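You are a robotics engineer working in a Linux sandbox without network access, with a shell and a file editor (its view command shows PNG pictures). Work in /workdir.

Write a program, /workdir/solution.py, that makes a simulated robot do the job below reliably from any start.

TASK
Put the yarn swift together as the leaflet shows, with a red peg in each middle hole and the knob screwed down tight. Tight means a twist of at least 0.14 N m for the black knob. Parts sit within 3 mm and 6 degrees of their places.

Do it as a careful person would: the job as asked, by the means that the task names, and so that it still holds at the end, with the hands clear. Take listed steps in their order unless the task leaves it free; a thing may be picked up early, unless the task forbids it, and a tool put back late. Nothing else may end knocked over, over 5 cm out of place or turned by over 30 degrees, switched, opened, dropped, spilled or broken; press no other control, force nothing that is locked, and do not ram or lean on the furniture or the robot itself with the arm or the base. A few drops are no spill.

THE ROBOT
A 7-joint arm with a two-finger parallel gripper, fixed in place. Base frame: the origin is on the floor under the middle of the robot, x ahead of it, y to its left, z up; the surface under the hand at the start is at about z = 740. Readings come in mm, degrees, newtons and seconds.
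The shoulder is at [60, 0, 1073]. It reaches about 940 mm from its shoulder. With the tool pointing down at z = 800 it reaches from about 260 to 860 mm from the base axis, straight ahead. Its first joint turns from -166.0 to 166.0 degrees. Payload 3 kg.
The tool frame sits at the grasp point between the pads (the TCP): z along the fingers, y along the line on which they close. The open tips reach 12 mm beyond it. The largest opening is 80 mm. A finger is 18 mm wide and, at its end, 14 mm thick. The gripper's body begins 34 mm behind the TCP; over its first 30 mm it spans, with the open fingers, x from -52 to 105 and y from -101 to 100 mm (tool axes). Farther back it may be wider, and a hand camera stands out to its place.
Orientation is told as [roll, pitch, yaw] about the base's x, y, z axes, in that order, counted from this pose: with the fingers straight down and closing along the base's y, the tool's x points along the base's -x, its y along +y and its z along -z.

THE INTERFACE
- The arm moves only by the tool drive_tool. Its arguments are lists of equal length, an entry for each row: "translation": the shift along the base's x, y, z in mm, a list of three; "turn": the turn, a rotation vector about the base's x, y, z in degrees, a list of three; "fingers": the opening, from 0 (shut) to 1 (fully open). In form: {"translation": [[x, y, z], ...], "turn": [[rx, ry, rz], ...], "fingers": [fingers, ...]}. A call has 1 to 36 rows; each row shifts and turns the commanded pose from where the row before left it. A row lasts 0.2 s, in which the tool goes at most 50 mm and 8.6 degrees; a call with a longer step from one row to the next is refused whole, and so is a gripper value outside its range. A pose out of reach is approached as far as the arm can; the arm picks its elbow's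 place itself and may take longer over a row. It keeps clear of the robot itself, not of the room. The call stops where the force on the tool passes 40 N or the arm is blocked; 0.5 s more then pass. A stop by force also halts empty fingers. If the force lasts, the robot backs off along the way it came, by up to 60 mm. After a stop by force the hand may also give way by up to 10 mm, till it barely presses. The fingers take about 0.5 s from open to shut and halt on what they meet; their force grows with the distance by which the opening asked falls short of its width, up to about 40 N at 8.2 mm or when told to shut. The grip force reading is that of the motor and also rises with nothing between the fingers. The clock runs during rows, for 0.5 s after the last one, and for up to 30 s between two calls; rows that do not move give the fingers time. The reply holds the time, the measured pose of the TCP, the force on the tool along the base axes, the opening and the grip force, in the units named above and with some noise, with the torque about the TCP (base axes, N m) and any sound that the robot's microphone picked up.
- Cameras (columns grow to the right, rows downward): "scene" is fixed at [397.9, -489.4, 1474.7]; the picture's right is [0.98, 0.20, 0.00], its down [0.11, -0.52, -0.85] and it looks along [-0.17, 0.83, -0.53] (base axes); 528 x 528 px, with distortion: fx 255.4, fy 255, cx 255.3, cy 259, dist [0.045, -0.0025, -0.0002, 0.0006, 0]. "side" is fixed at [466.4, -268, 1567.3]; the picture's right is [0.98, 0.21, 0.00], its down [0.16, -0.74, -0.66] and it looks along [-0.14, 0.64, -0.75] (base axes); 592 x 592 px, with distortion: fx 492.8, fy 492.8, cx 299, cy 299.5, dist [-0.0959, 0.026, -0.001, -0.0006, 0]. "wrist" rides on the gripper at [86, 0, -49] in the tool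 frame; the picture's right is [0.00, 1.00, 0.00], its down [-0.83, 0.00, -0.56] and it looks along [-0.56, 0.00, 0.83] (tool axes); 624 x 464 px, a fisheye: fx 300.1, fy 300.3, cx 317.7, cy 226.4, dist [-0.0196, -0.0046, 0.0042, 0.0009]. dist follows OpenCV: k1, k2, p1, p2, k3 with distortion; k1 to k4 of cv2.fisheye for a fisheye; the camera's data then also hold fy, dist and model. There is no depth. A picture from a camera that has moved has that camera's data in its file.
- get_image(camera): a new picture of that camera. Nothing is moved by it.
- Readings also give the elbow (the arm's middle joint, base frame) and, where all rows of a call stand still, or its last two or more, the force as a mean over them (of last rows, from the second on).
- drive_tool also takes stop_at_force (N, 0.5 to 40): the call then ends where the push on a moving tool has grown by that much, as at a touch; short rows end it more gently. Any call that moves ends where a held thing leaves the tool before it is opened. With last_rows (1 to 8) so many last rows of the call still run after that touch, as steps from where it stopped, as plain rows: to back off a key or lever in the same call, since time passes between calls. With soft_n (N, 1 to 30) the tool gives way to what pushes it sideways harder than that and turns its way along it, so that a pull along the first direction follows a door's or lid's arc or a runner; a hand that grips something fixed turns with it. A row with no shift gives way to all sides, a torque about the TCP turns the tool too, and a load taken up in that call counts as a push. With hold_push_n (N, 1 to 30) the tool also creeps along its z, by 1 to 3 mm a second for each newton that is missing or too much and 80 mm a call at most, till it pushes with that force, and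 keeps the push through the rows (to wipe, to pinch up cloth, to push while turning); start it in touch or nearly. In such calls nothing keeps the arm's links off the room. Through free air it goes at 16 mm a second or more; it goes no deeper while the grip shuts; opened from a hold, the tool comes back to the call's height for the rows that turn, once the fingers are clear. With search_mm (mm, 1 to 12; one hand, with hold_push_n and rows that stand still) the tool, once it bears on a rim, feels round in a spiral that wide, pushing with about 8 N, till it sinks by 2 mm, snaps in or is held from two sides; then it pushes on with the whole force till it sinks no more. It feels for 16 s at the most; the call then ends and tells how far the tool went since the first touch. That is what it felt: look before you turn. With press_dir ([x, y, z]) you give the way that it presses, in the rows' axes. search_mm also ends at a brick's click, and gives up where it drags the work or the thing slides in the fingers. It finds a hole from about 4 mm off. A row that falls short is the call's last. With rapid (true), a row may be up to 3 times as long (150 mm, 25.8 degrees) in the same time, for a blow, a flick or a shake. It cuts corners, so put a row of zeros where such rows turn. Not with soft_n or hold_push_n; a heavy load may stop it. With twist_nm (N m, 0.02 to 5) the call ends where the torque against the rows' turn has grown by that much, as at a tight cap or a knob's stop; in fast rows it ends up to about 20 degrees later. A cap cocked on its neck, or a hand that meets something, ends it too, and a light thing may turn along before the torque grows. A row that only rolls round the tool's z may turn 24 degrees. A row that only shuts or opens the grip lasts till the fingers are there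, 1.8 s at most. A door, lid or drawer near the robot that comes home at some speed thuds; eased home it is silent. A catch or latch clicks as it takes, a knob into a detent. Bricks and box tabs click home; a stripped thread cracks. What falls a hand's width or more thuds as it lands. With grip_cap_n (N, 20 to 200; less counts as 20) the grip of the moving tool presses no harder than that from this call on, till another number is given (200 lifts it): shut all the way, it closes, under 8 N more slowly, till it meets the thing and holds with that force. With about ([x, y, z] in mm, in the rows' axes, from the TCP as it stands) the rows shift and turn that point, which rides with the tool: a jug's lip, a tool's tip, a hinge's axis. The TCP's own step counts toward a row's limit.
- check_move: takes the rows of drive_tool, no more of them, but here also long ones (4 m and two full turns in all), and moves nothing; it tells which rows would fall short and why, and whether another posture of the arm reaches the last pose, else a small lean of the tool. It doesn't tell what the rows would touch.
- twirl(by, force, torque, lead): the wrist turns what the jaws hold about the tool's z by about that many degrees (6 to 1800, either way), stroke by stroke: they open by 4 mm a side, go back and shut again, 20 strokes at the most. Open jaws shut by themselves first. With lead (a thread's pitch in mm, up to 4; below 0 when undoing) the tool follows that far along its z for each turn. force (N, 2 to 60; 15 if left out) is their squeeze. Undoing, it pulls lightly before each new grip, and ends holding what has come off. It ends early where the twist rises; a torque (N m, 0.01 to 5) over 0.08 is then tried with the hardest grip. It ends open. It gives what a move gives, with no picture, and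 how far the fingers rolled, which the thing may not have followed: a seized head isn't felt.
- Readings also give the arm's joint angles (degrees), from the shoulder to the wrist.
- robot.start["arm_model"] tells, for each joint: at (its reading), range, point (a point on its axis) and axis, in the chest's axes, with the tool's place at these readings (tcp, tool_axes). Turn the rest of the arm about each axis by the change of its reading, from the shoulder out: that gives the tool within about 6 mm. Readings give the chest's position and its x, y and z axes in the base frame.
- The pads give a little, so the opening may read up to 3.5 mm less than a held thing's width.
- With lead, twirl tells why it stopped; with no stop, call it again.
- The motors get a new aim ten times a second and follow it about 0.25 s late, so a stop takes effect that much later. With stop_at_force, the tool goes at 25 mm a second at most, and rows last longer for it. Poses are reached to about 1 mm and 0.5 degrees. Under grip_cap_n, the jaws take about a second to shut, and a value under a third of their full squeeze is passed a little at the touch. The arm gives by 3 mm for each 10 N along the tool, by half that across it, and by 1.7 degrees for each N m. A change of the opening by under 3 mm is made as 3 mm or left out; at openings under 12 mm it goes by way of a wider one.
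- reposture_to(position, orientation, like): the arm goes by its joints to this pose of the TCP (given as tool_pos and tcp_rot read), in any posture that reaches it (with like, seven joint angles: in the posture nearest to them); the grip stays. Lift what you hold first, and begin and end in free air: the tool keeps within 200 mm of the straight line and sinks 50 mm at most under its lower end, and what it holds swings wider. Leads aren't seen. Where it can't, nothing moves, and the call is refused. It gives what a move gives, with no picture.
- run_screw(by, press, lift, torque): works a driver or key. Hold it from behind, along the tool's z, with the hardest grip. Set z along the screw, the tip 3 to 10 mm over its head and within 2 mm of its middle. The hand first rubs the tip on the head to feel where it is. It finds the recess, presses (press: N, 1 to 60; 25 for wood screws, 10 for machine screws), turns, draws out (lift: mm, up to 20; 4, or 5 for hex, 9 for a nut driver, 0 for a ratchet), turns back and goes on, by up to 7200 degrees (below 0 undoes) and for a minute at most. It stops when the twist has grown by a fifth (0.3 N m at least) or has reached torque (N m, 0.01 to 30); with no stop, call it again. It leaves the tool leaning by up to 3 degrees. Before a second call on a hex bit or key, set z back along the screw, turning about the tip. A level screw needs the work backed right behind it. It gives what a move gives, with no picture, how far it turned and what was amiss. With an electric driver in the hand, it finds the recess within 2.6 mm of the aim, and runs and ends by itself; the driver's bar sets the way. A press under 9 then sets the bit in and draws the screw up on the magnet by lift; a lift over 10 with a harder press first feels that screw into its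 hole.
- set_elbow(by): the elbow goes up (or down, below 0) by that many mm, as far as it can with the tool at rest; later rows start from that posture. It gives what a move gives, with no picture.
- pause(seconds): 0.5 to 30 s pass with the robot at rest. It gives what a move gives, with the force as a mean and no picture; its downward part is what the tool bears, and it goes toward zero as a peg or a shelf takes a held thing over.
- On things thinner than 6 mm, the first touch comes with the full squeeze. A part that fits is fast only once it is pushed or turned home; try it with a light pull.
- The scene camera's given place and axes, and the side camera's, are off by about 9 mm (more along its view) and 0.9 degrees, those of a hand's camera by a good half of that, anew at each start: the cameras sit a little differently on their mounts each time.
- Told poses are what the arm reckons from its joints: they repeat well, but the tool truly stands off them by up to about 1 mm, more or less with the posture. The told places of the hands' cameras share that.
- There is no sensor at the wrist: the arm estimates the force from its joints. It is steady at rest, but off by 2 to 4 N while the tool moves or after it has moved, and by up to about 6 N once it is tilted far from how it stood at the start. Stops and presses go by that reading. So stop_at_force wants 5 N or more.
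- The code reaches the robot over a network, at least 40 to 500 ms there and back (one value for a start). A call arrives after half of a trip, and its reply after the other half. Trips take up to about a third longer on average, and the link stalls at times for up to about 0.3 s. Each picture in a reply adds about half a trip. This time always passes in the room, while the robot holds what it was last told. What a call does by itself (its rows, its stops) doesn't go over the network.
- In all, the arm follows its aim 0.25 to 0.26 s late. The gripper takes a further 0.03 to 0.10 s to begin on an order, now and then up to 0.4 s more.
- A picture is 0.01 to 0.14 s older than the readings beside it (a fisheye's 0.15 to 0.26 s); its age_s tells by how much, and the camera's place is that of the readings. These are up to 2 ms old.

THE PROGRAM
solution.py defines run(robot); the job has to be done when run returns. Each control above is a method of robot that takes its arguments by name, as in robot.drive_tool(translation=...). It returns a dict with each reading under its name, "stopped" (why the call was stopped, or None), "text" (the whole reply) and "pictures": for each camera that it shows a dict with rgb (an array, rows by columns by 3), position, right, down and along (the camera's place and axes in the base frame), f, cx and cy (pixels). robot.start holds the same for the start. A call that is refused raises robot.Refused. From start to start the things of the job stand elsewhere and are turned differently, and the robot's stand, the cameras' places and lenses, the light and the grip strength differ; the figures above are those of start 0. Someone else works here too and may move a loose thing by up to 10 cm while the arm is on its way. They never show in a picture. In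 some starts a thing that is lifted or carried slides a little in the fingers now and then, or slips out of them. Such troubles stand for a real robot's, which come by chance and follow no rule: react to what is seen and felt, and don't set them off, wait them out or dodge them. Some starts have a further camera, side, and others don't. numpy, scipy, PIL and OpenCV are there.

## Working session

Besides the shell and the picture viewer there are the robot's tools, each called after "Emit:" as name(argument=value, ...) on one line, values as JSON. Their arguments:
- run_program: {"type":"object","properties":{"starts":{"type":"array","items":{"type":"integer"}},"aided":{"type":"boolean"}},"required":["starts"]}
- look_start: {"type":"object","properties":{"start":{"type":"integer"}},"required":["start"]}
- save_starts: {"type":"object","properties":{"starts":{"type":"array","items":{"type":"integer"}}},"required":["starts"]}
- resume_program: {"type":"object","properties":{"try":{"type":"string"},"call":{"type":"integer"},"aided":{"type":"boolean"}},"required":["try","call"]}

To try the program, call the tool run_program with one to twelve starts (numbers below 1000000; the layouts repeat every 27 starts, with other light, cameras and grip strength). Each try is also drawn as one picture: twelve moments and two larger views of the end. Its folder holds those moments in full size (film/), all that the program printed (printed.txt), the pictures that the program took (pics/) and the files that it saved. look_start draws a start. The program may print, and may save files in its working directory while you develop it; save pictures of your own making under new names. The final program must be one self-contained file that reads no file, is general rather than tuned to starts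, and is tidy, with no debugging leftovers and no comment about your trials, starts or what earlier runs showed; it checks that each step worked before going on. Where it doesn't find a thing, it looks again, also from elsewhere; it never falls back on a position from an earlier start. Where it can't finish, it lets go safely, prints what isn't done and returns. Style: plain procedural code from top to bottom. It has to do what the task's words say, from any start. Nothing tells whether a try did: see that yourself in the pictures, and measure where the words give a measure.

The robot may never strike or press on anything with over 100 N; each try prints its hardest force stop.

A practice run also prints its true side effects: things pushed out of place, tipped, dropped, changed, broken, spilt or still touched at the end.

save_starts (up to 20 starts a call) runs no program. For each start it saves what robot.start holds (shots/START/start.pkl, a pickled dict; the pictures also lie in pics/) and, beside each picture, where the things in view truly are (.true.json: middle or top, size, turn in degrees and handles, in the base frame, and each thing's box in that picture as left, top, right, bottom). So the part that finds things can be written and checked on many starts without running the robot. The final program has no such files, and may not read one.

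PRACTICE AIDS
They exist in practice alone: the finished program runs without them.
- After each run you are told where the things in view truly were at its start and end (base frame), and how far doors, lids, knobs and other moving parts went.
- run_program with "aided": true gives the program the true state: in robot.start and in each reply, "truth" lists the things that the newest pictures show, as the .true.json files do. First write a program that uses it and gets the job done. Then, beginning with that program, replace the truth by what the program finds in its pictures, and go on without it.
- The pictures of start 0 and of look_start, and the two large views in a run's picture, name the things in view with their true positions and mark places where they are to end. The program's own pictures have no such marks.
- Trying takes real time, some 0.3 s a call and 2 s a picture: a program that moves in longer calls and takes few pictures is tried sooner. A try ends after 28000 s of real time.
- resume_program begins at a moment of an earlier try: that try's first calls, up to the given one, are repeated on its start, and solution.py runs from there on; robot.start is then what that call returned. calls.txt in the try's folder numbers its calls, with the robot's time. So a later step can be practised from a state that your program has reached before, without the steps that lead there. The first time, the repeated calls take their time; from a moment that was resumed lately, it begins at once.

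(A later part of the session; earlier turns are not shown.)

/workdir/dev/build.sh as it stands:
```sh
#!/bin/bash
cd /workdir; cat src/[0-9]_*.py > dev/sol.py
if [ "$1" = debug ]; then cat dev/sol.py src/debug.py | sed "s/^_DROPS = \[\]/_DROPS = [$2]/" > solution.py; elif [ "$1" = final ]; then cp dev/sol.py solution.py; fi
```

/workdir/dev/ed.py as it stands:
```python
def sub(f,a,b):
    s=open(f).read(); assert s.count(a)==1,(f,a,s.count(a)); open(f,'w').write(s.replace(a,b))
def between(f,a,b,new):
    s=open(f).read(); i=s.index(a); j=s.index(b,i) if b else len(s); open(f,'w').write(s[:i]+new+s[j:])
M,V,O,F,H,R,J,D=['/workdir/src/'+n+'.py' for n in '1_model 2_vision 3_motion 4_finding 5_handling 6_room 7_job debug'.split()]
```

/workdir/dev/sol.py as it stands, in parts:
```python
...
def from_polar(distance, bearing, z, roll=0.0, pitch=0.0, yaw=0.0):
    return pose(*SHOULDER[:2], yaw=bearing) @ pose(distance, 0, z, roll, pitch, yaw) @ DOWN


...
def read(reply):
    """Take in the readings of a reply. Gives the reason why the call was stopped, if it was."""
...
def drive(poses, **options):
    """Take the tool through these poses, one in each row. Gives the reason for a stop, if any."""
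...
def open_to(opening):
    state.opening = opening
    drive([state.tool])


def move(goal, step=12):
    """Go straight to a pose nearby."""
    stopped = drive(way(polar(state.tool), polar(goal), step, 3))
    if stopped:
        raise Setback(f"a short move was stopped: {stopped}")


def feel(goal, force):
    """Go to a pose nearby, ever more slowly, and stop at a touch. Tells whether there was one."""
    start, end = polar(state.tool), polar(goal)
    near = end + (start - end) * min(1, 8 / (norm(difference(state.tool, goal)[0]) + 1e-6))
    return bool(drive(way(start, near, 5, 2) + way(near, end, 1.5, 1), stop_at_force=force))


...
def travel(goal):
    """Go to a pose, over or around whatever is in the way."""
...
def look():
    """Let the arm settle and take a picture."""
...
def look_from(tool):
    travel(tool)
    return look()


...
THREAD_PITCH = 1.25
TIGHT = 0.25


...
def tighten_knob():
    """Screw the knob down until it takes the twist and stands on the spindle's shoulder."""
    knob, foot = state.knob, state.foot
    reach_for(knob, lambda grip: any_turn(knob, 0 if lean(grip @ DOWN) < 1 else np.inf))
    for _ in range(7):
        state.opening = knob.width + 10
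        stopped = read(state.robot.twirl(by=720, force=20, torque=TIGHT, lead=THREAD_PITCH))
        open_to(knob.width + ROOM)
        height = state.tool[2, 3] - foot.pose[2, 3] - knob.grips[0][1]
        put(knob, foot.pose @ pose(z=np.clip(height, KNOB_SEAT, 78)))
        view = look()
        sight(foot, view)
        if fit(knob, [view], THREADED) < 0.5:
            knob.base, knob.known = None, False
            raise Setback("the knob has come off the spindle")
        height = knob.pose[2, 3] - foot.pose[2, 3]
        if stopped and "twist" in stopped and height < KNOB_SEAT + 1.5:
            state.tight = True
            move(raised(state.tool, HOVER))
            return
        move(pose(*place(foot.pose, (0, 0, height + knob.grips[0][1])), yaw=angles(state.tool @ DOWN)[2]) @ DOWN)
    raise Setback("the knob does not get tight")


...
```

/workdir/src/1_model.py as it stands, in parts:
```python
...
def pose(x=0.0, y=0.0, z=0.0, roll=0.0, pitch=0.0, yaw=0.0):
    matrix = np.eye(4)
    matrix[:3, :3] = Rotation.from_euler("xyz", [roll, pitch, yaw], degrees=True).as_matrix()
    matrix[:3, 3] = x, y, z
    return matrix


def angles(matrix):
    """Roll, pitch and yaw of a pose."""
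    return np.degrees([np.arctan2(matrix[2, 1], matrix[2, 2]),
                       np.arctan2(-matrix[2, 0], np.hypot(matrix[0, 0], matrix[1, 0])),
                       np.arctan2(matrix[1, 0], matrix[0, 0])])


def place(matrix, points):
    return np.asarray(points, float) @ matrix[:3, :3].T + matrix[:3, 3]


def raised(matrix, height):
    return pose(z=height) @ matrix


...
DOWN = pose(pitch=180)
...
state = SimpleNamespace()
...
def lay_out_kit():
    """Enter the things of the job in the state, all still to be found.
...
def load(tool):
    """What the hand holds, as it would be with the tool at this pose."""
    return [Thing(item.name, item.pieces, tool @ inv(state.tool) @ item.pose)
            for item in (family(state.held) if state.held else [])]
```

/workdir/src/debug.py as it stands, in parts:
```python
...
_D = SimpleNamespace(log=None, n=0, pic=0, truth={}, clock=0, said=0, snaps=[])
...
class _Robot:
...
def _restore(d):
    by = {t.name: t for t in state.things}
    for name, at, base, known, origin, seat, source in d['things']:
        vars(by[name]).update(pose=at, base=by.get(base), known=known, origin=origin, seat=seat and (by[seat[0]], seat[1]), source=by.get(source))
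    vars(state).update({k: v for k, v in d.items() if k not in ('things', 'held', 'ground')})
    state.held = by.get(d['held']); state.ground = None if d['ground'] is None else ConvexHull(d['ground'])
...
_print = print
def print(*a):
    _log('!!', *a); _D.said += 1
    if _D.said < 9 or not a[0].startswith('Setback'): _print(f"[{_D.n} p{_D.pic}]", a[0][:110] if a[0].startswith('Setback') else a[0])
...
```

Emit:
run_program(starts=[61,62,63,64,65,66,67,68,69,70,71,73])

```text
start 61: the program ran to its end; ended at 580 s after 331 calls; force stops 0; side effects: none; picture: runs/026_start61/film.png
truly, at the start (base frame, mm): swift foot middle [811.0, -19.0, 781.0], turned 108.0 degrees; brass collar middle [651.0, 86.0, 747.0], turned 20.0 degrees; dark lower arm middle [580.0, 151.0, 750.0], turned -92.0 degrees; pale upper arm middle [512.0, -188.0, 750.0], turned -90.0 degrees; red peg middle [581.0, -258.0, 799.0], turned -86.0 degrees; red peg middle [584.0, -308.0, 799.0], turned -86.0 degrees; red peg middle [587.0, -358.0, 799.0], turned -86.0 degrees; red peg middle [591.0, -407.0, 799.0], turned -86.0 degrees; black knob middle [893.0, 263.0, 755.0], turned -30.0 degrees; peg block middle [586.0, -333.0, 749.0], turned -86.0 degrees
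truly, at the end (base frame, mm): swift foot middle [706.0, -33.0, 781.0], turned 114.0 degrees; brass collar middle [706.0, -33.0, 781.0], turned 80.0 degrees; dark lower arm middle [706.0, -33.0, 798.0], turned 130.0 degrees; pale upper arm middle [706.0, -33.0, 798.0], turned -141.0 degrees; red peg middle [818.0, 59.0, 847.0], turned 173.0 degrees; red peg middle [613.0, 79.0, 847.0], turned -95.0 degrees; red peg middle [798.0, -145.0, 847.0], turned -95.0 degrees; red peg middle [593.0, -125.0, 847.0], turned -126.0 degrees; black knob middle [706.0, -33.0, 825.0], turned -60.0 degrees
[331 p81] The yarn swift is put together.
calls 331 pics 81 clock 580 cpu 27

start 62: the program ran to its end; ended at 567 s after 302 calls; force stops 0; side effects: none; picture: runs/026_start62/film.png
truly, at the start (base frame, mm): swift foot middle [469.0, 498.0, 781.0], turned -157.0 degrees; brass collar middle [393.0, 606.0, 747.0], turned 28.0 degrees; dark lower arm middle [349.0, 694.0, 750.0], turned -135.0 degrees; pale upper arm middle [542.0, 137.0, 750.0], turned -60.0 degrees; red peg middle [677.0, 186.0, 799.0], turned -14.0 degrees; red peg middle [726.0, 174.0, 799.0], turned -14.0 degrees; red peg middle [774.0, 162.0, 799.0], turned -14.0 degrees; red peg middle [823.0, 149.0, 799.0], turned -14.0 degrees; black knob middle [296.0, 403.0, 755.0], turned 40.0 degrees
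truly, at the end (base frame, mm): swift foot middle [469.0, 498.0, 781.0], turned -156.0 degrees; brass collar middle [469.0, 498.0, 781.0], turned -61.0 degrees; dark lower arm middle [469.0, 498.0, 798.0], turned -180.0 degrees; pale upper arm middle [469.0, 498.0, 798.0], turned -90.0 degrees; red peg middle [469.0, 643.0, 847.0], turned -135.0 degrees; red peg middle [324.0, 498.0, 847.0], turned -45.0 degrees; red peg middle [614.0, 499.0, 847.0], turned -45.0 degrees; red peg middle [469.0, 353.0, 847.0], turned -60.0 degrees; black knob middle [469.0, 498.0, 825.0], turned 30.0 degrees
[302 p77] The yarn swift is put together.
calls 302 pics 77 clock 566 cpu 25

start 63: the program ran to its end; ended at 700 s after 311 calls; force stops 0; side effects: none; picture: runs/026_start63/film.png
truly, at the start (base frame, mm): swift foot middle [648.0, 348.0, 781.0], turned -165.0 degrees; brass collar middle [342.0, 510.0, 747.0], turned 62.0 degrees; dark lower arm middle [327.0, 407.0, 750.0], turned 131.0 degrees; pale upper arm middle [602.0, 39.0, 750.0], turned -41.0 degrees; red peg middle [775.0, 130.0, 799.0], turned -22.0 degrees; red peg middle [821.0, 111.0, 799.0], turned -22.0 degrees; red peg middle [867.0, 92.0, 799.0], turned -22.0 degrees; red peg middle [914.0, 73.0, 799.0], turned -22.0 degrees; black knob middle [410.0, 538.0, 755.0], turned 139.0 degrees
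truly, at the end (base frame, mm): swift foot middle [617.0, 333.0, 781.0], turned -168.0 degrees; brass collar middle [617.0, 333.0, 781.0], turned 67.0 degrees; dark lower arm middle [617.0, 333.0, 798.0], turned -10.0 degrees; pale upper arm middle [617.0, 333.0, 798.0], turned 79.0 degrees; red peg middle [474.0, 359.0, 847.0], turned -55.0 degrees; red peg middle [644.0, 476.0, 847.0], turned 34.0 degrees; red peg middle [591.0, 191.0, 847.0], turned -25.0 degrees; red peg middle [760.0, 307.0, 847.0], turned 66.0 degrees; black knob middle [617.0, 333.0, 824.0], turned 115.0 degrees
[311 p77] The yarn swift is put together.
calls 311 pics 77 clock 699 cpu 27

start 64: the program ran to its end; ended at 575 s after 312 calls; force stops 0; side effects: none; picture: runs/026_start64/film.png
truly, at the start (base frame, mm): swift foot middle [652.0, 365.0, 781.0], turned -98.0 degrees; brass collar middle [400.0, 488.0, 747.0], turned 90.0 degrees; dark lower arm middle [479.0, 409.0, 750.0], turned -134.0 degrees; pale upper arm middle [708.0, 35.0, 750.0], turned 133.0 degrees; red peg middle [759.0, 239.0, 799.0], turned -38.0 degrees; red peg middle [798.0, 208.0, 799.0], turned -38.0 degrees; red peg middle [838.0, 177.0, 799.0], turned -38.0 degrees; red peg middle [877.0, 146.0, 799.0], turned -38.0 degrees; black knob middle [436.0, 257.0, 755.0], turned -53.0 degrees
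truly, at the end (base frame, mm): swift foot middle [610.0, 348.0, 781.0], turned -99.0 degrees; brass collar middle [610.0, 348.0, 781.0], turned 64.0 degrees; dark lower arm middle [609.0, 349.0, 798.0], turned -10.0 degrees; pale upper arm middle [609.0, 349.0, 798.0], turned 80.0 degrees; red peg middle [467.0, 374.0, 847.0], turned -55.0 degrees; red peg middle [635.0, 491.0, 847.0], turned -145.0 degrees; red peg middle [584.0, 206.0, 847.0], turned -145.0 degrees; red peg middle [752.0, 323.0, 847.0], turned 5.0 degrees; black knob middle [610.0, 348.0, 824.0], turned -65.0 degrees
[312 p77] The yarn swift is put together.
calls 312 pics 77 clock 575 cpu 26

start 65: the program ran to its end; ended at 657 s after 348 calls; force stops 0; side effects: none; picture: runs/026_start65/film.png
truly, at the start (base frame, mm): swift foot middle [578.0, 573.0, 781.0], turned -76.0 degrees; brass collar middle [177.0, 760.0, 747.0], turned 17.0 degrees; dark lower arm middle [272.0, 545.0, 750.0], turned 134.0 degrees; pale upper arm middle [663.0, 138.0, 750.0], turned 156.0 degrees; red peg middle [713.0, 364.0, 799.0], turned -12.0 degrees; red peg middle [762.0, 354.0, 799.0], turned -12.0 degrees; red peg middle [811.0, 343.0, 799.0], turned -12.0 degrees; red peg middle [860.0, 333.0, 799.0], turned -12.0 degrees; black knob middle [357.0, 615.0, 755.0], turned -168.0 degrees
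truly, at the end (base frame, mm): swift foot middle [517.0, 466.0, 781.0], turned -78.0 degrees; brass collar middle [517.0, 466.0, 781.0], turned -15.0 degrees; dark lower arm middle [517.0, 466.0, 798.0], turned 0.0 degrees; pale upper arm middle [517.0, 466.0, 798.0], turned 90.0 degrees; red peg middle [372.0, 466.0, 847.0], turned -45.0 degrees; red peg middle [517.0, 611.0, 847.0], turned -135.0 degrees; red peg middle [516.0, 321.0, 847.0], turned -15.0 degrees; red peg middle [662.0, 465.0, 847.0], turned 44.0 degrees; black knob middle [517.0, 466.0, 824.0], turned 177.0 degrees
[104 p26] Setback: the pale arm has slipped out of the fingers
[348 p87] The yarn swift is put together.
calls 348 pics 87 clock 657 cpu 32

start 66: the program ran to its end; ended at 638 s after 362 calls; force stops 0; side effects: none; picture: runs/026_start66/film.png
truly, at the start (base frame, mm): swift foot middle [498.0, 523.0, 781.0], turned 115.0 degrees; brass collar middle [249.0, 411.0, 747.0], turned -16.0 degrees; dark lower arm middle [255.0, 488.0, 750.0], turned -44.0 degrees; pale upper arm middle [653.0, 172.0, 750.0], turned 108.0 degrees; red peg middle [691.0, 412.0, 799.0], turned -58.0 degrees; red peg middle [718.0, 370.0, 799.0], turned -58.0 degrees; red peg middle [745.0, 328.0, 799.0], turned -58.0 degrees; red peg middle [771.0, 285.0, 799.0], turned -58.0 degrees; black knob middle [315.0, 522.0, 755.0], turned -147.0 degrees
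truly, at the end (base frame, mm): swift foot middle [514.0, 472.0, 781.0], turned 114.0 degrees; brass collar middle [514.0, 472.0, 781.0], turned 14.0 degrees; dark lower arm middle [514.0, 472.0, 798.0], turned -175.0 degrees; pale upper arm middle [514.0, 472.0, 798.0], turned -85.0 degrees; red peg middle [369.0, 460.0, 847.0], turned -40.0 degrees; red peg middle [501.0, 617.0, 847.0], turned -130.0 degrees; red peg middle [525.0, 327.0, 847.0], turned -130.0 degrees; red peg middle [658.0, 484.0, 847.0], turned -10.0 degrees; black knob middle [514.0, 472.0, 825.0], turned -98.0 degrees
[24 p7] Setback: the foot is no longer where it was
[362 p94] The yarn swift is put together.
calls 362 pics 94 clock 637 cpu 35

start 67: the program ran to its end; ended at 569 s after 311 calls; force stops 0; side effects: none; picture: runs/026_start67/film.png
truly, at the start (base frame, mm): swift foot middle [622.0, -102.0, 781.0], turned -30.0 degrees; brass collar middle [578.0, 34.0, 747.0], turned 79.0 degrees; dark lower arm middle [446.0, 14.0, 750.0], turned -88.0 degrees; pale upper arm middle [475.0, -546.0, 750.0], turned -113.0 degrees; red peg middle [620.0, -428.0, 799.0], turned -83.0 degrees; red peg middle [627.0, -478.0, 799.0], turned -83.0 degrees; red peg middle [633.0, -527.0, 799.0], turned -83.0 degrees; red peg middle [639.0, -577.0, 799.0], turned -83.0 degrees; black knob middle [381.0, 82.0, 755.0], turned 161.0 degrees
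truly, at the end (base frame, mm): swift foot middle [577.0, -148.0, 781.0], turned -31.0 degrees; brass collar middle [578.0, -148.0, 781.0], turned 61.0 degrees; dark lower arm middle [577.0, -148.0, 798.0], turned 45.0 degrees; pale upper arm middle [577.0, -148.0, 798.0], turned -45.0 degrees; red peg middle [475.0, -45.0, 847.0], turned -90.0 degrees; red peg middle [680.0, -45.0, 847.0], turned -180.0 degrees; red peg middle [475.0, -251.0, 847.0], turned -180.0 degrees; red peg middle [680.0, -251.0, 847.0], turned 0.0 degrees; black knob middle [577.0, -148.0, 825.0], turned -140.0 degrees
[311 p78] The yarn swift is put together.
calls 311 pics 78 clock 569 cpu 26

start 68: the program ran to its end; ended at 569 s after 309 calls; force stops 0; side effects: none; picture: runs/026_start68/film.png
truly, at the start (base frame, mm): swift foot middle [397.0, 487.0, 781.0], turned -137.0 degrees; brass collar middle [496.0, 424.0, 747.0], turned 144.0 degrees; dark lower arm middle [162.0, 445.0, 750.0], turned -39.0 degrees; pale upper arm middle [569.0, 128.0, 750.0], turned -45.0 degrees; red peg middle [626.0, 263.0, 799.0], turned -16.0 degrees; red peg middle [674.0, 249.0, 799.0], turned -16.0 degrees; red peg middle [722.0, 235.0, 799.0], turned -16.0 degrees; red peg middle [770.0, 221.0, 799.0], turned -16.0 degrees; black knob middle [373.0, 661.0, 755.0], turned -115.0 degrees; peg block middle [698.0, 242.0, 749.0], turned -16.0 degrees
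truly, at the end (base frame, mm): swift foot middle [395.0, 487.0, 781.0], turned -138.0 degrees; brass collar middle [395.0, 487.0, 781.0], turned 88.0 degrees; dark lower arm middle [395.0, 487.0, 798.0], turned -121.0 degrees; pale upper arm middle [395.0, 487.0, 798.0], turned 149.0 degrees; red peg middle [271.0, 562.0, 847.0], turned -76.0 degrees; red peg middle [470.0, 611.0, 847.0], turned 14.0 degrees; red peg middle [319.0, 364.0, 847.0], turned 14.0 degrees; red peg middle [519.0, 413.0, 847.0], turned -2.0 degrees; black knob middle [395.0, 487.0, 825.0], turned 9.0 degrees
[309 p78] The yarn swift is put together.
calls 309 pics 78 clock 569 cpu 26

start 69: the program ran to its end; ended at 653 s after 309 calls; force stops 0; side effects: none; picture: runs/026_start69/film.png
truly, at the start (base frame, mm): swift foot middle [421.0, 412.0, 781.0], turned 134.0 degrees; brass collar middle [198.0, 522.0, 747.0], turned 6.0 degrees; dark lower arm middle [233.0, 721.0, 750.0], turned -151.0 degrees; pale upper arm middle [512.0, 154.0, 750.0], turned 136.0 degrees; red peg middle [692.0, 390.0, 799.0], turned -72.0 degrees; red peg middle [707.0, 342.0, 799.0], turned -72.0 degrees; red peg middle [722.0, 294.0, 799.0], turned -72.0 degrees; red peg middle [737.0, 246.0, 799.0], turned -72.0 degrees; black knob middle [508.0, 630.0, 755.0], turned -50.0 degrees
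truly, at the end (base frame, mm): swift foot middle [421.0, 412.0, 781.0], turned 133.0 degrees; brass collar middle [421.0, 412.0, 781.0], turned -17.0 degrees; dark lower arm middle [421.0, 412.0, 798.0], turned 15.0 degrees; pale upper arm middle [421.0, 412.0, 798.0], turned 105.0 degrees; red peg middle [281.0, 376.0, 847.0], turned -30.0 degrees; red peg middle [383.0, 552.0, 847.0], turned -120.0 degrees; red peg middle [458.0, 272.0, 847.0], turned -120.0 degrees; red peg middle [561.0, 449.0, 847.0], turned -14.0 degrees; black knob middle [421.0, 412.0, 825.0], turned -16.0 degrees
[309 p79] The yarn swift is put together.
calls 309 pics 79 clock 653 cpu 25

start 70: the program ran to its end; ended at 616 s after 335 calls; force stops 0; side effects: none; picture: runs/026_start70/film.png
truly, at the start (base frame, mm): swift foot middle [656.0, 333.0, 781.0], turned -15.0 degrees; brass collar middle [343.0, 417.0, 747.0], turned -140.0 degrees; dark lower arm middle [296.0, 582.0, 750.0], turned 135.0 degrees; pale upper arm middle [561.0, 123.0, 750.0], turned 134.0 degrees; red peg middle [694.0, 139.0, 799.0], turned -33.0 degrees; red peg middle [736.0, 112.0, 799.0], turned -33.0 degrees; red peg middle [778.0, 85.0, 799.0], turned -33.0 degrees; red peg middle [820.0, 58.0, 799.0], turned -33.0 degrees; black knob middle [495.0, 642.0, 755.0], turned -174.0 degrees
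truly, at the end (base frame, mm): swift foot middle [581.0, 332.0, 781.0], turned -14.0 degrees; brass collar middle [581.0, 332.0, 781.0], turned -159.0 degrees; dark lower arm middle [581.0, 332.0, 798.0], turned 0.0 degrees; pale upper arm middle [581.0, 332.0, 798.0], turned 90.0 degrees; red peg middle [581.0, 478.0, 847.0], turned -135.0 degrees; red peg middle [436.0, 332.0, 847.0], turned -45.0 degrees; red peg middle [726.0, 332.0, 847.0], turned -45.0 degrees; red peg middle [581.0, 187.0, 847.0], turned -62.0 degrees; black knob middle [581.0, 332.0, 825.0], turned 157.0 degrees
[335 p85] The yarn swift is put together.
calls 335 pics 85 clock 616 cpu 27

start 71: the program ran to its end; ended at 612 s after 308 calls; force stops 0; side effects: none; picture: runs/026_start71/film.png
truly, at the start (base frame, mm): swift foot middle [504.0, 328.0, 781.0], turned 149.0 degrees; brass collar middle [355.0, 427.0, 747.0], turned 169.0 degrees; dark lower arm middle [264.0, 325.0, 750.0], turned -48.0 degrees; pale upper arm middle [639.0, 190.0, 750.0], turned -136.0 degrees; red peg middle [648.0, 69.0, 799.0], turned -26.0 degrees; red peg middle [693.0, 47.0, 799.0], turned -26.0 degrees; red peg middle [738.0, 25.0, 799.0], turned -26.0 degrees; red peg middle [783.0, 3.0, 799.0], turned -26.0 degrees; black knob middle [464.0, 580.0, 755.0], turned 82.0 degrees
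truly, at the end (base frame, mm): swift foot middle [502.0, 329.0, 781.0], turned 149.0 degrees; brass collar middle [502.0, 329.0, 781.0], turned 151.0 degrees; dark lower arm middle [502.0, 329.0, 798.0], turned -140.0 degrees; pale upper arm middle [502.0, 329.0, 798.0], turned -50.0 degrees; red peg middle [410.0, 441.0, 847.0], turned -95.0 degrees; red peg middle [614.0, 422.0, 847.0], turned -5.0 degrees; red peg middle [391.0, 236.0, 847.0], turned -5.0 degrees; red peg middle [595.0, 217.0, 847.0], turned -21.0 degrees; black knob middle [502.0, 329.0, 825.0], turned 128.0 degrees
[308 p78] The yarn swift is put together.
calls 308 pics 78 clock 612 cpu 27

start 73: the program ran to its end; ended at 562 s after 291 calls; force stops 0; side effects: none; picture: runs/026_start73/film.png
truly, at the start (base frame, mm): swift foot middle [486.0, 464.0, 781.0], turned 59.0 degrees; brass collar middle [127.0, 731.0, 747.0], turned -16.0 degrees; dark lower arm middle [315.0, 393.0, 750.0], turned 126.0 degrees; pale upper arm middle [577.0, 53.0, 750.0], turned -57.0 degrees; red peg middle [713.0, 216.0, 799.0], turned -66.0 degrees; red peg middle [733.0, 171.0, 799.0], turned -66.0 degrees; red peg middle [753.0, 125.0, 799.0], turned -66.0 degrees; red peg middle [773.0, 79.0, 799.0], turned -66.0 degrees; black knob middle [190.0, 624.0, 755.0], turned -124.0 degrees; peg block middle [743.0, 148.0, 749.0], turned -66.0 degrees
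truly, at the end (base frame, mm): swift foot middle [485.0, 464.0, 781.0], turned 59.0 degrees; brass collar middle [485.0, 464.0, 781.0], turned -18.0 degrees; dark lower arm middle [485.0, 463.0, 798.0], turned 0.0 degrees; pale upper arm middle [485.0, 464.0, 798.0], turned -90.0 degrees; red peg middle [485.0, 609.0, 847.0], turned 45.0 degrees; red peg middle [340.0, 464.0, 847.0], turned -45.0 degrees; red peg middle [630.0, 463.0, 847.0], turned -45.0 degrees; red peg middle [485.0, 318.0, 847.0], turned -104.0 degrees; black knob middle [485.0, 464.0, 824.0], turned -157.0 degrees
[291 p73] The yarn swift is put together.
calls 291 pics 73 clock 562 cpu 25
```

```bash
cd /workdir; dev/build.sh final; cp solution.py dev/good_v4.py; grep -h "twirl" runs/026_start6[15]/log.txt | cut -c1-330; grep -h "heard" runs/026_*/log.txt | cut -c1-200; grep -i "twirl" runs/026_start61/calls.txt | cut -c1-300
```

```text
[189 p46 304s]   > twirl 0  [706.5, -33.7, 837.3] [-1.0, -0.6, 29.3] F [0.5, 1.3, 0.0] gap 51.1 {'fingers rolled': 720.0, 'strokes': 6}
[194 p47 357s]   > twirl 0  [705.8, -33.5, 836.3] [-0.4, 0.0, 28.6] F [2.3, 1.1, 1.1] gap 51.1 {'fingers rolled': 720.0, 'strokes': 6}
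[199 p48 416s]   > twirl 0  [705.8, -33.3, 833.3] [0.0, -0.9, 29.0] F [0.7, -0.3, 0.7] gap 51.1 {'stopped': 'the twist at the wrist rose to the torque asked for', 'fingers rolled': 700.0, 'strokes': 7}
[187 p48 332s]   > twirl 0  [517.1, 465.5, 838.0] [0.0, 0.3, 72.7] F [0.0, 1.2, 0.9] gap 48.8 {'fingers rolled': 720.0, 'strokes': 6}
[192 p49 388s]   > twirl 0  [517.0, 465.8, 835.6] [-0.2, 0.3, 72.6] F [0.7, 0.1, 0.2] gap 48.8 {'fingers rolled': 720.0, 'strokes': 6}
[197 p50 443s]   > twirl 0  [517.0, 465.1, 832.3] [-0.4, -0.6, 72.5] F [0.8, -1.0, -0.2] gap 48.8 {'fingers rolled': 720.0, 'strokes': 6}
[202 p51 460s]   > twirl 0  [517.4, 466.5, 832.5] [0.0, -0.1, 66.0] F [0.2, 0.0, -0.2] gap 49.5 {'stopped': 'the twist at the wrist rose to the torque asked for', 'fingers rolled': 2.0, 'strokes': 2}
189 304.0 s twirl
194 357.4 s twirl
199 416.3 s twirl
```

View /workdir/runs/026_start65/film.png

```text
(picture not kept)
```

```bash
cd /workdir; cat > solution.py <<'E'
import numpy as np
def run(robot):
    def d(t,f,**k):
        r=robot.drive_tool(translation=[[0,0,0]]*3,turn=[[0,0,t],[0,0,0],[0,0,0]],fingers=[f]*3,**k); return r
    r=d(0,0.6); print('open',r['wrist_torque'],r['tcp_rot'][2])
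    d(0,0); r=d(0,0); print('shut',r['wrist_torque'],r['tcp_rot'][2],r['finger_gap'])
    out=[]
    for t in [0.3]*10+[1]*10+[4]*10:
        r=d(t,0); out.append((r['tcp_rot'][2],r['wrist_torque'][2]))
    print(out)
E
```

```text
(no output)
```

Emit:
resume_program(try="026_start65", call=202)

```text
start 65: the program ran to its end; ended at 502 s after 33 calls; force stops 0; side effects: swift knob is still touched; picture: runs/027_start65/film.png
truly, at the start (base frame, mm): swift foot middle [578.0, 573.0, 781.0], turned -76.0 degrees; brass collar middle [177.0, 760.0, 747.0], turned 17.0 degrees; dark lower arm middle [272.0, 545.0, 750.0], turned 134.0 degrees; pale upper arm middle [663.0, 138.0, 750.0], turned 156.0 degrees; red peg middle [713.0, 364.0, 799.0], turned -12.0 degrees; red peg middle [762.0, 354.0, 799.0], turned -12.0 degrees; red peg middle [811.0, 343.0, 799.0], turned -12.0 degrees; red peg middle [860.0, 333.0, 799.0], turned -12.0 degrees; black knob middle [357.0, 615.0, 755.0], turned -168.0 degrees
truly, at the end (base frame, mm): swift foot middle [517.0, 466.0, 781.0], turned -77.0 degrees; brass collar middle [517.0, 466.0, 781.0], turned -15.0 degrees; dark lower arm middle [517.0, 466.0, 798.0], turned -1.0 degrees; pale upper arm middle [517.0, 466.0, 798.0], turned 89.0 degrees; red peg middle [713.0, 364.0, 799.0], turned -12.0 degrees; red peg middle [762.0, 354.0, 799.0], turned -12.0 degrees; red peg middle [811.0, 343.0, 799.0], turned -12.0 degrees; red peg middle [860.0, 333.0, 799.0], turned -12.0 degrees; black knob middle [517.0, 466.0, 825.0], turned -133.0 degrees; peg block middle [787.0, 348.0, 749.0], turned -12.0 degrees; leaflet middle [824.0, 642.0, 873.0], turned -46.0 degrees
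open [0.08, 0.04, -0.08] 66.0
shut [0.1, 0.04, -0.03] 66.1 32.4
[(66.3, -0.21), (66.4, -0.15), (66.6, -0.26), (66.7, -0.26), (67.4, -0.31), (67.5, -0.25), (67.7, -0.28), (67.9, -0.28), (68.6, -0.24), (68.7, -0.19), (70.0, -0.22), (70.7, -0.23), (71.7, -0.25), (72.8, -0.26), (73.5, -0.23), (74.8, -0.26), (75.5, -0.31), (76.8, -0.2), (77.7, -0.18), (78.9, -0.17), (83.2, -0.07), (87.0, -0.16), (91.1, -0.06), (95.0, -0.03), (99.1, -0.01), (103.4, 0.0), (107.1, 0.06), (111.1, 0.0), (115.2, -0.03), (119.0, -0.01)]
```

Emit:
resume_program(try="026_start61", call=199)

```text
start 61: the program ran to its end; ended at 455 s after 33 calls; force stops 0; side effects: swift knob is still touched; picture: runs/028_start61/film.png
truly, at the start (base frame, mm): swift foot middle [811.0, -19.0, 781.0], turned 108.0 degrees; brass collar middle [651.0, 86.0, 747.0], turned 20.0 degrees; dark lower arm middle [580.0, 151.0, 750.0], turned -92.0 degrees; pale upper arm middle [512.0, -188.0, 750.0], turned -90.0 degrees; red peg middle [581.0, -258.0, 799.0], turned -86.0 degrees; red peg middle [584.0, -308.0, 799.0], turned -86.0 degrees; red peg middle [587.0, -358.0, 799.0], turned -86.0 degrees; red peg middle [591.0, -407.0, 799.0], turned -86.0 degrees; black knob middle [893.0, 263.0, 755.0], turned -30.0 degrees; peg block middle [586.0, -333.0, 749.0], turned -86.0 degrees
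truly, at the end (base frame, mm): swift foot middle [706.0, -33.0, 781.0], turned 114.0 degrees; brass collar middle [706.0, -33.0, 781.0], turned 80.0 degrees; dark lower arm middle [706.0, -33.0, 798.0], turned 130.0 degrees; pale upper arm middle [706.0, -33.0, 798.0], turned -140.0 degrees; red peg middle [581.0, -258.0, 799.0], turned -86.0 degrees; red peg middle [584.0, -308.0, 799.0], turned -86.0 degrees; red peg middle [587.0, -358.0, 799.0], turned -86.0 degrees; red peg middle [591.0, -407.0, 799.0], turned -86.0 degrees; black knob middle [706.0, -33.0, 825.0], turned -8.0 degrees; peg block middle [586.0, -333.0, 749.0], turned -86.0 degrees; leaflet middle [1038.0, -180.0, 873.0], turned -91.0 degrees
open [0.01, -0.13, -0.04] 29.0
shut [-0.02, -0.1, -0.06] 29.0 32.9
[(29.0, -0.05), (29.1, -0.25), (29.2, -0.29), (29.9, -0.28), (30.0, -0.22), (30.1, -0.3), (30.3, -0.3), (30.9, -0.31), (31.0, -0.35), (31.7, -0.26), (32.4, -0.25), (33.4, -0.28), (34.6, -0.18), (35.2, -0.17), (36.5, -0.01), (37.7, -0.1), (38.5, 0.01), (39.7, -0.01), (40.7, -0.06), (41.6, -0.07), (45.8, -0.14), (49.8, -0.02), (54.0, -0.01), (57.9, -0.02), (61.8, 0.04), (65.8, 0.12), (69.8, 0.1), (73.9, 0.15), (77.7, 0.03), (81.8, 0.0)]
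```

```bash
cd /workdir; cat > solution.py <<'E'
import numpy as np
def run(robot):
    for tq in (0.3,0.35,0.45,0.6,0.8):
        r=robot.twirl(by=90,force=20,torque=tq,lead=1.25)
        print(tq,{k:v for k,v in r.items() if k in('stopped','fingers rolled','strokes','heard','tcp_rot')})
E
```

```text
(no output)
```

Emit:
resume_program(try="026_start61", call=199)

```text
start 61: the program ran to its end; ended at 475 s after 5 calls; force stops 0; side effects: none; picture: runs/029_start61/film.png
truly, at the start (base frame, mm): swift foot middle [811.0, -19.0, 781.0], turned 108.0 degrees; brass collar middle [651.0, 86.0, 747.0], turned 20.0 degrees; dark lower arm middle [580.0, 151.0, 750.0], turned -92.0 degrees; pale upper arm middle [512.0, -188.0, 750.0], turned -90.0 degrees; red peg middle [581.0, -258.0, 799.0], turned -86.0 degrees; red peg middle [584.0, -308.0, 799.0], turned -86.0 degrees; red peg middle [587.0, -358.0, 799.0], turned -86.0 degrees; red peg middle [591.0, -407.0, 799.0], turned -86.0 degrees; black knob middle [893.0, 263.0, 755.0], turned -30.0 degrees; peg block middle [586.0, -333.0, 749.0], turned -86.0 degrees
truly, at the end (base frame, mm): swift foot middle [706.0, -33.0, 781.0], turned 112.0 degrees; brass collar middle [706.0, -33.0, 781.0], turned 79.0 degrees; dark lower arm middle [706.0, -33.0, 798.0], turned 129.0 degrees; pale upper arm middle [706.0, -33.0, 798.0], turned -141.0 degrees; red peg middle [581.0, -258.0, 799.0], turned -86.0 degrees; red peg middle [584.0, -308.0, 799.0], turned -86.0 degrees; red peg middle [587.0, -358.0, 799.0], turned -86.0 degrees; red peg middle [591.0, -407.0, 799.0], turned -86.0 degrees; black knob middle [706.0, -33.0, 824.0], turned -64.0 degrees; peg block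 middle [586.0, -333.0, 749.0], turned -86.0 degrees; leaflet middle [1038.0, -180.0, 873.0], turned -91.0 degrees
0.3 {'stopped': 'the twist at the wrist rose to the torque asked for', 'tcp_rot': [0.0, -1.0, 18.5], 'fingers rolled': 8.0, 'strokes': 2}
0.35 {'stopped': 'the twist at the wrist rose to the torque asked for', 'tcp_rot': [0.0, -1.1, 8.4], 'fingers rolled': 1.0, 'strokes': 2}
0.45 {'stopped': 'the twist at the wrist rose to the torque asked for', 'tcp_rot': [0.0, -1.4, 3.9], 'fingers rolled': 27.0, 'strokes': 2}
0.6 {'stopped': None, 'tcp_rot': [1.6, 0.1, -86.1], 'fingers rolled': 90.0, 'strokes': 2}
0.8 {'stopped': None, 'tcp_rot': [1.3, 0.7, -115.8], 'fingers rolled': 90.0, 'strokes': 2}
```

```bash
cd /workdir; dev/py - <<'E'
from ed import *
sub(J, "TIGHT = 0.25\n", "\n# The twists (N m) asked for, round after round. The lower one is for fingers that slip on the knob.\nTWISTS = 5 * [0.32] + 2 * [0.22]\n")
sub(J, "    for _ in range(7):\n        state.opening = knob.width + 10", "    for twist in TWISTS:\n        state.opening = knob.width + 10")
sub(J, "torque=TIGHT", "torque=twist")
E
cat > dev/exp_roll.py <<'E'

def run(robot):
    _D.log = open('log.txt', 'w'); _D.drops = []
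    R = _Robot(robot)
    vars(state).update(robot=R); lay_out_kit()
    _restore({q: s for n, q, s in _pk.load(open('/workdir/runs/025_start55/snaps.pkl', 'rb'))}[31])
    state.held = None; arm = state.dark; state.opening = 80
    read(R.pause(seconds=0.5))
    def truth():
        look_from(from_polar(450, 62, 1100))
        t = [t for t in _D.truth if t['name'] == 'dark lower arm'][0]
        return t
    arm.known = False
    t = truth(); _print(t)
    for roll, pitch in PLAN:
        tilt = t['tilt']; side = 45 < tilt < 135
        c = np.array(t['centre']); yaw = (t['yaw'] + 180) % 180 - 180
        off = 100 if pitch else 20
        at = pose(c[0], c[1], 740, yaw=yaw)
        state.opening = 56
        tool = at @ pose(off, 0, 15, yaw=180) @ DOWN
        travel(raised(tool, 70)); feel(tool, 9); open_to(0)
        mid = inv(state.tool) @ pose(*c, yaw=yaw)
        move(raised(state.tool, 110))
        goal = pose(235, 490, 740, yaw=-60)
        h = 102 * np.sin(np.radians(abs(roll))) - 34 * np.cos(np.radians(roll)) + 8
        p = np.degrees(np.arcsin((h - 20) / 305)) if pitch else 0
        end = goal @ pose(off, 0, h + 4 * bool(pitch), pitch=-p) @ pose(roll=roll) @ pose(yaw=180) @ DOWN
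        move(goal @ pose(off, 0, 135, yaw=180) @ DOWN)
        move(raised(end, 35)); move(end)
        j = R.pause(seconds=0.5)
        open_to(60); r = R.pause(seconds=1)
        move(raised(state.tool, 90)); move(goal @ pose(off, 0, 200, yaw=180) @ DOWN); read(R.set_elbow(by=300))
        t = truth()
        _print(roll, pitch, 'from', tilt, 'to', t['tilt'], t['centre'], t['yaw'], 'joints', j['joint angles'], j['elbow'])
E
dev/build.sh debug; (echo "PLAN=[(60,0),(60,0),(75,0),(75,0),(60,1),(60,1),(80,1),(80,1)]"; cat dev/exp_roll.py) >> solution.py
```

```text
(no output)
```

Emit:
resume_program(try="025_start55", call=122, aided=true)

```text
start 55: the program crashed; ended at 371 s after 59 calls; force stops 1, the hardest at 40 N; side effects: swift lower is still touched; swift knob is still touched; picture: runs/030_start55/film.png
truly, at the start (base frame, mm): swift foot middle [454.0, 612.0, 781.0], turned -69.0 degrees; brass collar middle [282.0, 589.0, 747.0], turned 49.0 degrees; dark lower arm middle [242.0, 512.0, 750.0], turned -45.0 degrees; pale upper arm middle [556.0, 213.0, 750.0], turned 124.0 degrees; red peg middle [735.0, 339.0, 799.0], turned -26.0 degrees; red peg middle [780.0, 317.0, 799.0], turned -26.0 degrees; red peg middle [825.0, 295.0, 799.0], turned -26.0 degrees; red peg middle [869.0, 272.0, 799.0], turned -26.0 degrees; black knob middle [210.0, 439.0, 755.0], turned -176.0 degrees
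truly, at the end (base frame, mm): swift foot middle [411.0, 515.0, 781.0], turned -63.0 degrees; brass collar middle [412.0, 516.0, 781.0], turned 166.0 degrees; dark lower arm middle [239.0, 492.0, 856.0], turned -60.0 degrees; pale upper arm middle [556.0, 213.0, 750.0], turned 124.0 degrees; red peg middle [735.0, 339.0, 799.0], turned -26.0 degrees; red peg middle [780.0, 317.0, 799.0], turned -26.0 degrees; red peg middle [825.0, 295.0, 799.0], turned -26.0 degrees; red peg middle [869.0, 272.0, 799.0], turned -26.0 degrees; black knob middle [208.0, 438.0, 756.0], turned 112.0 degrees
{'name': 'dark lower arm', 'centre': [282.0, 511.0, 750.0], 'size': [410.0, 30.0, 20.0], 'yaw': -82.0, 'tilt': 180, 'foot_top_z': [740.0, 760.0]}
60 0 from 180 to 180 [251.0, 497.0, 750.0] -60.0 joints [79.3, 21.7, -1.0, 140.6, -121.6, 49.1, 73.0] [97.1, 190.1, 1336.0]
60 0 from 180 to 180 [258.0, 500.0, 750.0] -58.0 joints [111.7, 26.3, -32.5, 139.0, -119.2, 38.6, 80.0] [25.9, 204.0, 1325.0]
75 0 from 180 to 180 [250.0, 491.0, 750.0] -61.0 joints [114.0, 27.7, -28.8, 141.8, -118.2, 57.5, 84.1] [10.7, 208.9, 1319.1]
Traceback (most recent call last):
  File "solution.py", line 1565, in run
    move(raised(end, 35)); move(end)
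                           ~~~~^^^^^
  File "solution.py", line 654, in move
    raise Setback(f"a short move was stopped: {stopped}")
<run_path>.Setback: a short move was stopped: stopped in row 3: the force on the tool passed its limit at 40 N (the readings are from after the stop); the commanded pose is now the measured one
```

```bash
cd /workdir; cat > dev/exp_roll.py <<'E'

def run(robot):
    _D.log = open('log.txt', 'w'); _D.drops = []
    R = _Robot(robot)
    vars(state).update(robot=R); lay_out_kit()
    _restore({q: s for n, q, s in _pk.load(open('/workdir/runs/025_start55/snaps.pkl', 'rb'))}[31])
    state.held = None; arm = state.dark; state.opening = 80
    read(R.pause(seconds=0.5))
    def truth():
        look_from(from_polar(450, 62, 1100))
        t = [t for t in _D.truth if t['name'] == 'dark lower arm'][0]
        return t
    arm.known = False
    t = truth(); _print(t)
    for way_, p0, p1 in PLAN:
        tilt = t['tilt']; side = 45 < tilt < 135
        w, h = (20, 30) if side else (30, 20)
        c = np.array(t['centre']); yaw = (t['yaw'] + 180) % 180 - 180
        off = 120 * way_
        edge = pose(c[0], c[1], 740, yaw=yaw + (0 if way_ > 0 else 180)) @ pose(y=w / 2)
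        zc = (h - 13)
        # near fingertip's inner corner at (-w, zc)
        gap = w * np.cos(np.radians(p0)) + 13 * np.sin(np.radians(p0))
        grip = edge @ pose(-off, -w, zc, roll=p0) @ pose(0, gap / 2, 12, yaw=180 * (way_ > 0)) @ DOWN
        state.opening = w + 14
        travel(raised(grip, 70)); move(raised(grip, 20)); a = feel(grip, 9); move(grip); open_to(0); g = state.gap
        start = state.tool
        s = drive([edge @ pose(roll=-a) @ inv(edge) @ start for a in np.linspace(0, p0 + p1, 20)[1:]], stop_at_force=15)
        j = R.pause(seconds=0.5); read(j); look()
        t1 = [t for t in _D.truth if t['name'] == 'dark lower arm'][0]['tilt']
        state.opening = g + 8; start = state.tool
        drive([pose(*edge[:3, :3] @ (0, 2.5 * k, 1.2 * k)) @ start for k in range(1, 8)])
        move(raised(state.tool, 70))
        t = truth()
        _print(way_, p0, p1, 'from', tilt, 'held', t1, 'to', t['tilt'], t['centre'], t['yaw'], 'gap', round(gap, 1), g, a, s, j['wrist_force'])
E
dev/build.sh debug; (echo "PLAN=[(1,15,31),(1,15,31),(-1,15,31),(-1,15,31),(1,15,28),(1,15,28),(-1,10,28),(-1,10,28)]"; cat dev/exp_roll.py) >> solution.py
```

```text
(no output)
```

Emit:
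resume_program(try="025_start55", call=122, aided=true)

```text
start 55: the program crashed; ended at 322 s after 52 calls; force stops 0; side effects: none; picture: runs/031_start55/film.png
truly, at the start (base frame, mm): swift foot middle [454.0, 612.0, 781.0], turned -69.0 degrees; brass collar middle [282.0, 589.0, 747.0], turned 49.0 degrees; dark lower arm middle [242.0, 512.0, 750.0], turned -45.0 degrees; pale upper arm middle [556.0, 213.0, 750.0], turned 124.0 degrees; red peg middle [735.0, 339.0, 799.0], turned -26.0 degrees; red peg middle [780.0, 317.0, 799.0], turned -26.0 degrees; red peg middle [825.0, 295.0, 799.0], turned -26.0 degrees; red peg middle [869.0, 272.0, 799.0], turned -26.0 degrees; black knob middle [210.0, 439.0, 755.0], turned -176.0 degrees
truly, at the end (base frame, mm): 
{'name': 'dark lower arm', 'centre': [282.0, 511.0, 750.0], 'size': [410.0, 30.0, 20.0], 'yaw': -82.0, 'tilt': 180, 'foot_top_z': [740.0, 760.0]}
1 15 31 from 180 held 146 to 180 [289.0, 513.0, 750.0] -83.0 gap 32.3 30.7 False None [1.5, 0.1, 5.7]
1 15 31 from 180 held 145 to 180 [296.0, 514.0, 750.0] -84.0 gap 32.3 30.4 False None [-0.5, -1.2, 5.2]
Traceback (most recent call last):
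  File "solution.py", line 1569, in run
    t = truth()
  File "solution.py", line 1546, in truth
    t = [t for t in _D.truth if t['name'] == 'dark lower arm'][0]
        ~~~~~~~~~~~~~~~~~~~~~~~~~~~~~~~~~~~~~~~~~~~~~~~~~~~~~~^^^
IndexError: list index out of range
```

```bash
cd /workdir; cat > dev/exp_roll.py <<'E'

def run(robot):
    _D.log = open('log.txt', 'w'); _D.drops = []
    R = _Robot(robot)
    vars(state).update(robot=R); lay_out_kit()
    _restore({q: s for n, q, s in _pk.load(open('/workdir/runs/025_start55/snaps.pkl', 'rb'))}[31])
    state.held = None; arm = state.dark; state.opening = 80
    read(R.pause(seconds=0.5))
    def now():
        look(); return ([t for t in _D.truth if t['name'] == 'dark lower arm'] or [None])[0]
    def truth():
        look_from(from_polar(450, 62, 1100)); return now()
    arm.known = False
    t = truth(); _print(t)
    for way_, tip, top, extra in PLAN:
        tilt = t['tilt']; side = 45 < tilt < 135
        w, h = (20, 30) if side else (30, 20)
        c = np.array(t['centre']); yaw = (t['yaw'] + 180) % 180 - 180
        edge = pose(c[0], c[1], 740, yaw=yaw + (0 if way_ > 0 else 180)) @ pose(y=w / 2)
        grip = edge @ pose(-110 * way_, -w / 2, h - tip + 12, yaw=180 * (way_ > 0)) @ DOWN
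        state.opening = w + 14
        travel(raised(grip, 70)); move(raised(grip, 20)); a = feel(grip, 9); move(grip); open_to(0); g = state.gap
        turn = lambda a: edge @ pose(roll=-a) @ inv(edge)
        start = state.tool
        s = drive([turn(a) @ start for a in np.linspace(0, top, 14)[1:]], stop_at_force=15)
        T = [now()['tilt']]
        # follow the near fingertip
        corner = place(edge, (0, -w, h - tip))
        def at(a, lean_, gap):
            p = place(turn(a), corner)
            return pose(*p) @ pose(yaw=angles(edge)[2]) @ pose(roll=-lean_) @ pose(0, gap / 2, 12, yaw=180 * (way_ > 0)) @ DOWN
        state.opening = w + 4; drive([at(top, top, w + 1), at(top, top, w + 4)]); T.append(now()['tilt'])
        state.opening = w + 14; drive([at(top, top - 5, w + 8), at(top, top - 10, w + 14)]); T.append(now()['tilt'])
        for a in (42, 52, 62, 70):
            drive([pose(*edge[:3, 1] * extra * (a - top) / 30) @ at(b, top - 10, w + 14) for b in (a - 7, a - 3, a)]); T.append(now()['tilt'])
        move(raised(state.tool, 70))
        t = truth()
        _print(way_, tip, top, extra, 'from', tilt, T, 'to', t['tilt'], t['centre'], t['yaw'], g, s)
E
dev/build.sh debug; (echo "PLAN=[(1,9,31,0),(1,9,31,5),(-1,12,28,0),(-1,12,28,5)]"; cat dev/exp_roll.py) >> solution.py
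```

```text
(no output)
```

Emit:
resume_program(try="025_start55", call=122, aided=true)

```text
start 55: the program crashed; ended at 249 s after 15 calls; force stops 0; side effects: swift lower is still touched; picture: runs/032_start55/film.png
truly, at the start (base frame, mm): swift foot middle [454.0, 612.0, 781.0], turned -69.0 degrees; brass collar middle [282.0, 589.0, 747.0], turned 49.0 degrees; dark lower arm middle [242.0, 512.0, 750.0], turned -45.0 degrees; pale upper arm middle [556.0, 213.0, 750.0], turned 124.0 degrees; red peg middle [735.0, 339.0, 799.0], turned -26.0 degrees; red peg middle [780.0, 317.0, 799.0], turned -26.0 degrees; red peg middle [825.0, 295.0, 799.0], turned -26.0 degrees; red peg middle [869.0, 272.0, 799.0], turned -26.0 degrees; black knob middle [210.0, 439.0, 755.0], turned -176.0 degrees
truly, at the end (base frame, mm): swift foot middle [411.0, 515.0, 781.0], turned -63.0 degrees; brass collar middle [412.0, 516.0, 781.0], turned 166.0 degrees; dark lower arm middle [289.0, 512.0, 756.0], turned -82.0 degrees; pale upper arm middle [556.0, 213.0, 750.0], turned 124.0 degrees; red peg middle [735.0, 339.0, 799.0], turned -26.0 degrees; red peg middle [780.0, 317.0, 799.0], turned -26.0 degrees; red peg middle [825.0, 295.0, 799.0], turned -26.0 degrees; red peg middle [869.0, 272.0, 799.0], turned -26.0 degrees; black knob middle [210.0, 439.0, 755.0], turned -176.0 degrees
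{'name': 'dark lower arm', 'centre': [282.0, 511.0, 750.0], 'size': [410.0, 30.0, 20.0], 'yaw': -82.0, 'tilt': 180, 'foot_top_z': [740.0, 760.0]}
Traceback (most recent call last):
  File "solution.py", line 1567, in run
    state.opening = w + 4; drive([at(top, top, w + 1), at(top, top, w + 4)]); T.append(now()['tilt'])
                           ~~~~~^^^^^^^^^^^^^^^^^^^^^^^^^^^^^^^^^^^^^^^^^^^^
  File "solution.py", line 1520, in drive
    return _drive(poses, **options)
  File "solution.py", line 637, in drive
    stopped = read(state.robot.drive_tool(
                   ~~~~~~~~~~~~~~~~~~~~~~^
  File "solution.py", line 1463, in call
    rep = getattr(s.r, k)(**kw); _D.n += 1
Refused: row 1 steps farther than a row can; nothing moved
```

```bash
cd /workdir; tail -7 runs/032_start55/log.txt | cut -c1-260; grep -c . runs/031_start55/log.txt; sed -n 5,16p runs/031_start55/log.txt | cut -c1-200
```

```text
[7 p2 236s]   > drive 13  [266.1, 619.7, 833.4] [-0.3, 0.0, 97.9] F [0.0, -1.4, -0.4] gap 43.9 
[8 p2 238s]   > drive 5  [266.8, 619.9, 783.5] [0.2, 0.3, 98.4] F [0.8, -0.2, 0.3] gap 43.9 
[9 p2 240s]   > drive 9 9 [266.7, 620.3, 762.4] [0.0, -0.2, 98.0] F [0.7, 0.4, -0.3] gap 43.9 
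[9 p2 240s] feel False [-0.  -0.4  0.6]
[10 p2 242s]   > drive 1  [267.4, 619.5, 762.9] [0.0, -0.2, 97.9] F [0.5, 0.4, -0.4] gap 43.9 
[11 p2 243s]   > drive 1  [267.3, 619.5, 762.9] [0.0, -0.2, 97.9] F [0.5, 0.3, -0.3] gap 29.9 
[12 p2 247s]   > drive 13 15 [280.0, 621.5, 767.3] [30.8, -0.1, 98.0] F [2.1, 0.7, 0.7] gap 29.9 
44
[6 p1 235s]   > set_e 0  [262.0, 629.0, 833.1] [-15.1, 0.2, 98.0] F [1.5, 0.6, 1.0] gap 43.9 {'out of reach, approached as far as the arm can': 'row 1'}
[7 p1 237s]   > drive 5  [263.3, 629.0, 782.2] [-14.9, -0.1, 98.0] F [0.5, 0.5, 0.1] gap 43.9 
[8 p1 240s]   > drive 9 9 [263.4, 630.5, 763.2] [-14.8, -0.1, 98.0] F [0.5, 0.6, 0.0] gap 43.9 
[8 p1 240s] feel False [-0.6 -1.  -0.4]
[9 p1 241s]   > drive 1  [263.1, 628.7, 763.3] [-15.5, 0.1, 98.0] F [0.5, -0.3, -0.3] gap 43.9 
[10 p1 243s]   > drive 1  [262.5, 629.4, 765.9] [-15.3, -0.1, 98.0] F [1.2, -3.0, 6.7] gap 30.7 
[11 p1 247s]   > drive 19 15 [286.6, 633.1, 770.2] [30.9, -0.2, 98.2] F [2.0, -0.3, 5.4] gap 29.9 
[15 p2 253s]   > drive 7  [303.8, 634.9, 776.0] [30.9, -0.2, 98.2] F [1.0, 1.7, 1.5] gap 38.7 
[16 p2 255s]   > drive 6  [304.2, 634.8, 846.7] [30.8, -0.2, 98.1] F [1.0, -0.6, -0.1] gap 38.7 
[16 p2 255s]   route [[680, 69, 847, 0, 29], [680, 69, 980, 0, 29], [450, 62, 1100, 0, 0], [450, 62, 1100, 0, 0]] 0.0s
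[17 p2 258s]   > drive 13  [270.9, 396.7, 1099.9] [-0.1, -0.1, 61.8] F [0.8, 0.8, -0.7] gap 38.7 
[18 p2 259s]   > set_e 0  [271.2, 397.3, 1100.1] [-0.1, 0.0, 61.9] F [-0.1, 1.3, 0.9] gap 38.7 {'out of reach, approached as far as the arm can': 'row 1'}
```

```bash
cd /workdir; sed -i 's/corner = place(edge, (0, -w, h - tip))/corner = place(edge, (-110 * way_, -w, h - tip))/' dev/exp_roll.py; dev/build.sh debug; (echo "PLAN=[(1,9,31,0),(1,9,31,5),(-1,12,28,0),(-1,12,28,5)]"; cat dev/exp_roll.py) >> solution.py
```

```text
(no output)
```

Emit:
resume_program(try="025_start55", call=122, aided=true)

```text
start 55: the program crashed; ended at 296 s after 50 calls; force stops 0; side effects: none; picture: runs/033_start55/film.png
truly, at the start (base frame, mm): swift foot middle [454.0, 612.0, 781.0], turned -69.0 degrees; brass collar middle [282.0, 589.0, 747.0], turned 49.0 degrees; dark lower arm middle [242.0, 512.0, 750.0], turned -45.0 degrees; pale upper arm middle [556.0, 213.0, 750.0], turned 124.0 degrees; red peg middle [735.0, 339.0, 799.0], turned -26.0 degrees; red peg middle [780.0, 317.0, 799.0], turned -26.0 degrees; red peg middle [825.0, 295.0, 799.0], turned -26.0 degrees; red peg middle [869.0, 272.0, 799.0], turned -26.0 degrees; black knob middle [210.0, 439.0, 755.0], turned -176.0 degrees
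truly, at the end (base frame, mm): 
{'name': 'dark lower arm', 'centre': [282.0, 511.0, 750.0], 'size': [410.0, 30.0, 20.0], 'yaw': -82.0, 'tilt': 180, 'foot_top_z': [740.0, 760.0]}
1 9 31 0 from 180 [149, 180, 180, 180, 180, 180, 180] to 180 [281.0, 512.0, 750.0] -82.0 29.9 None
Traceback (most recent call last):
  File "solution.py", line 1567, in run
    state.opening = w + 4; drive([at(top, top, w + 1), at(top, top, w + 4)]); T.append(now()['tilt'])
                                                                                       ~~~~~^^^^^^^^
TypeError: 'NoneType' object is not subscriptable
```

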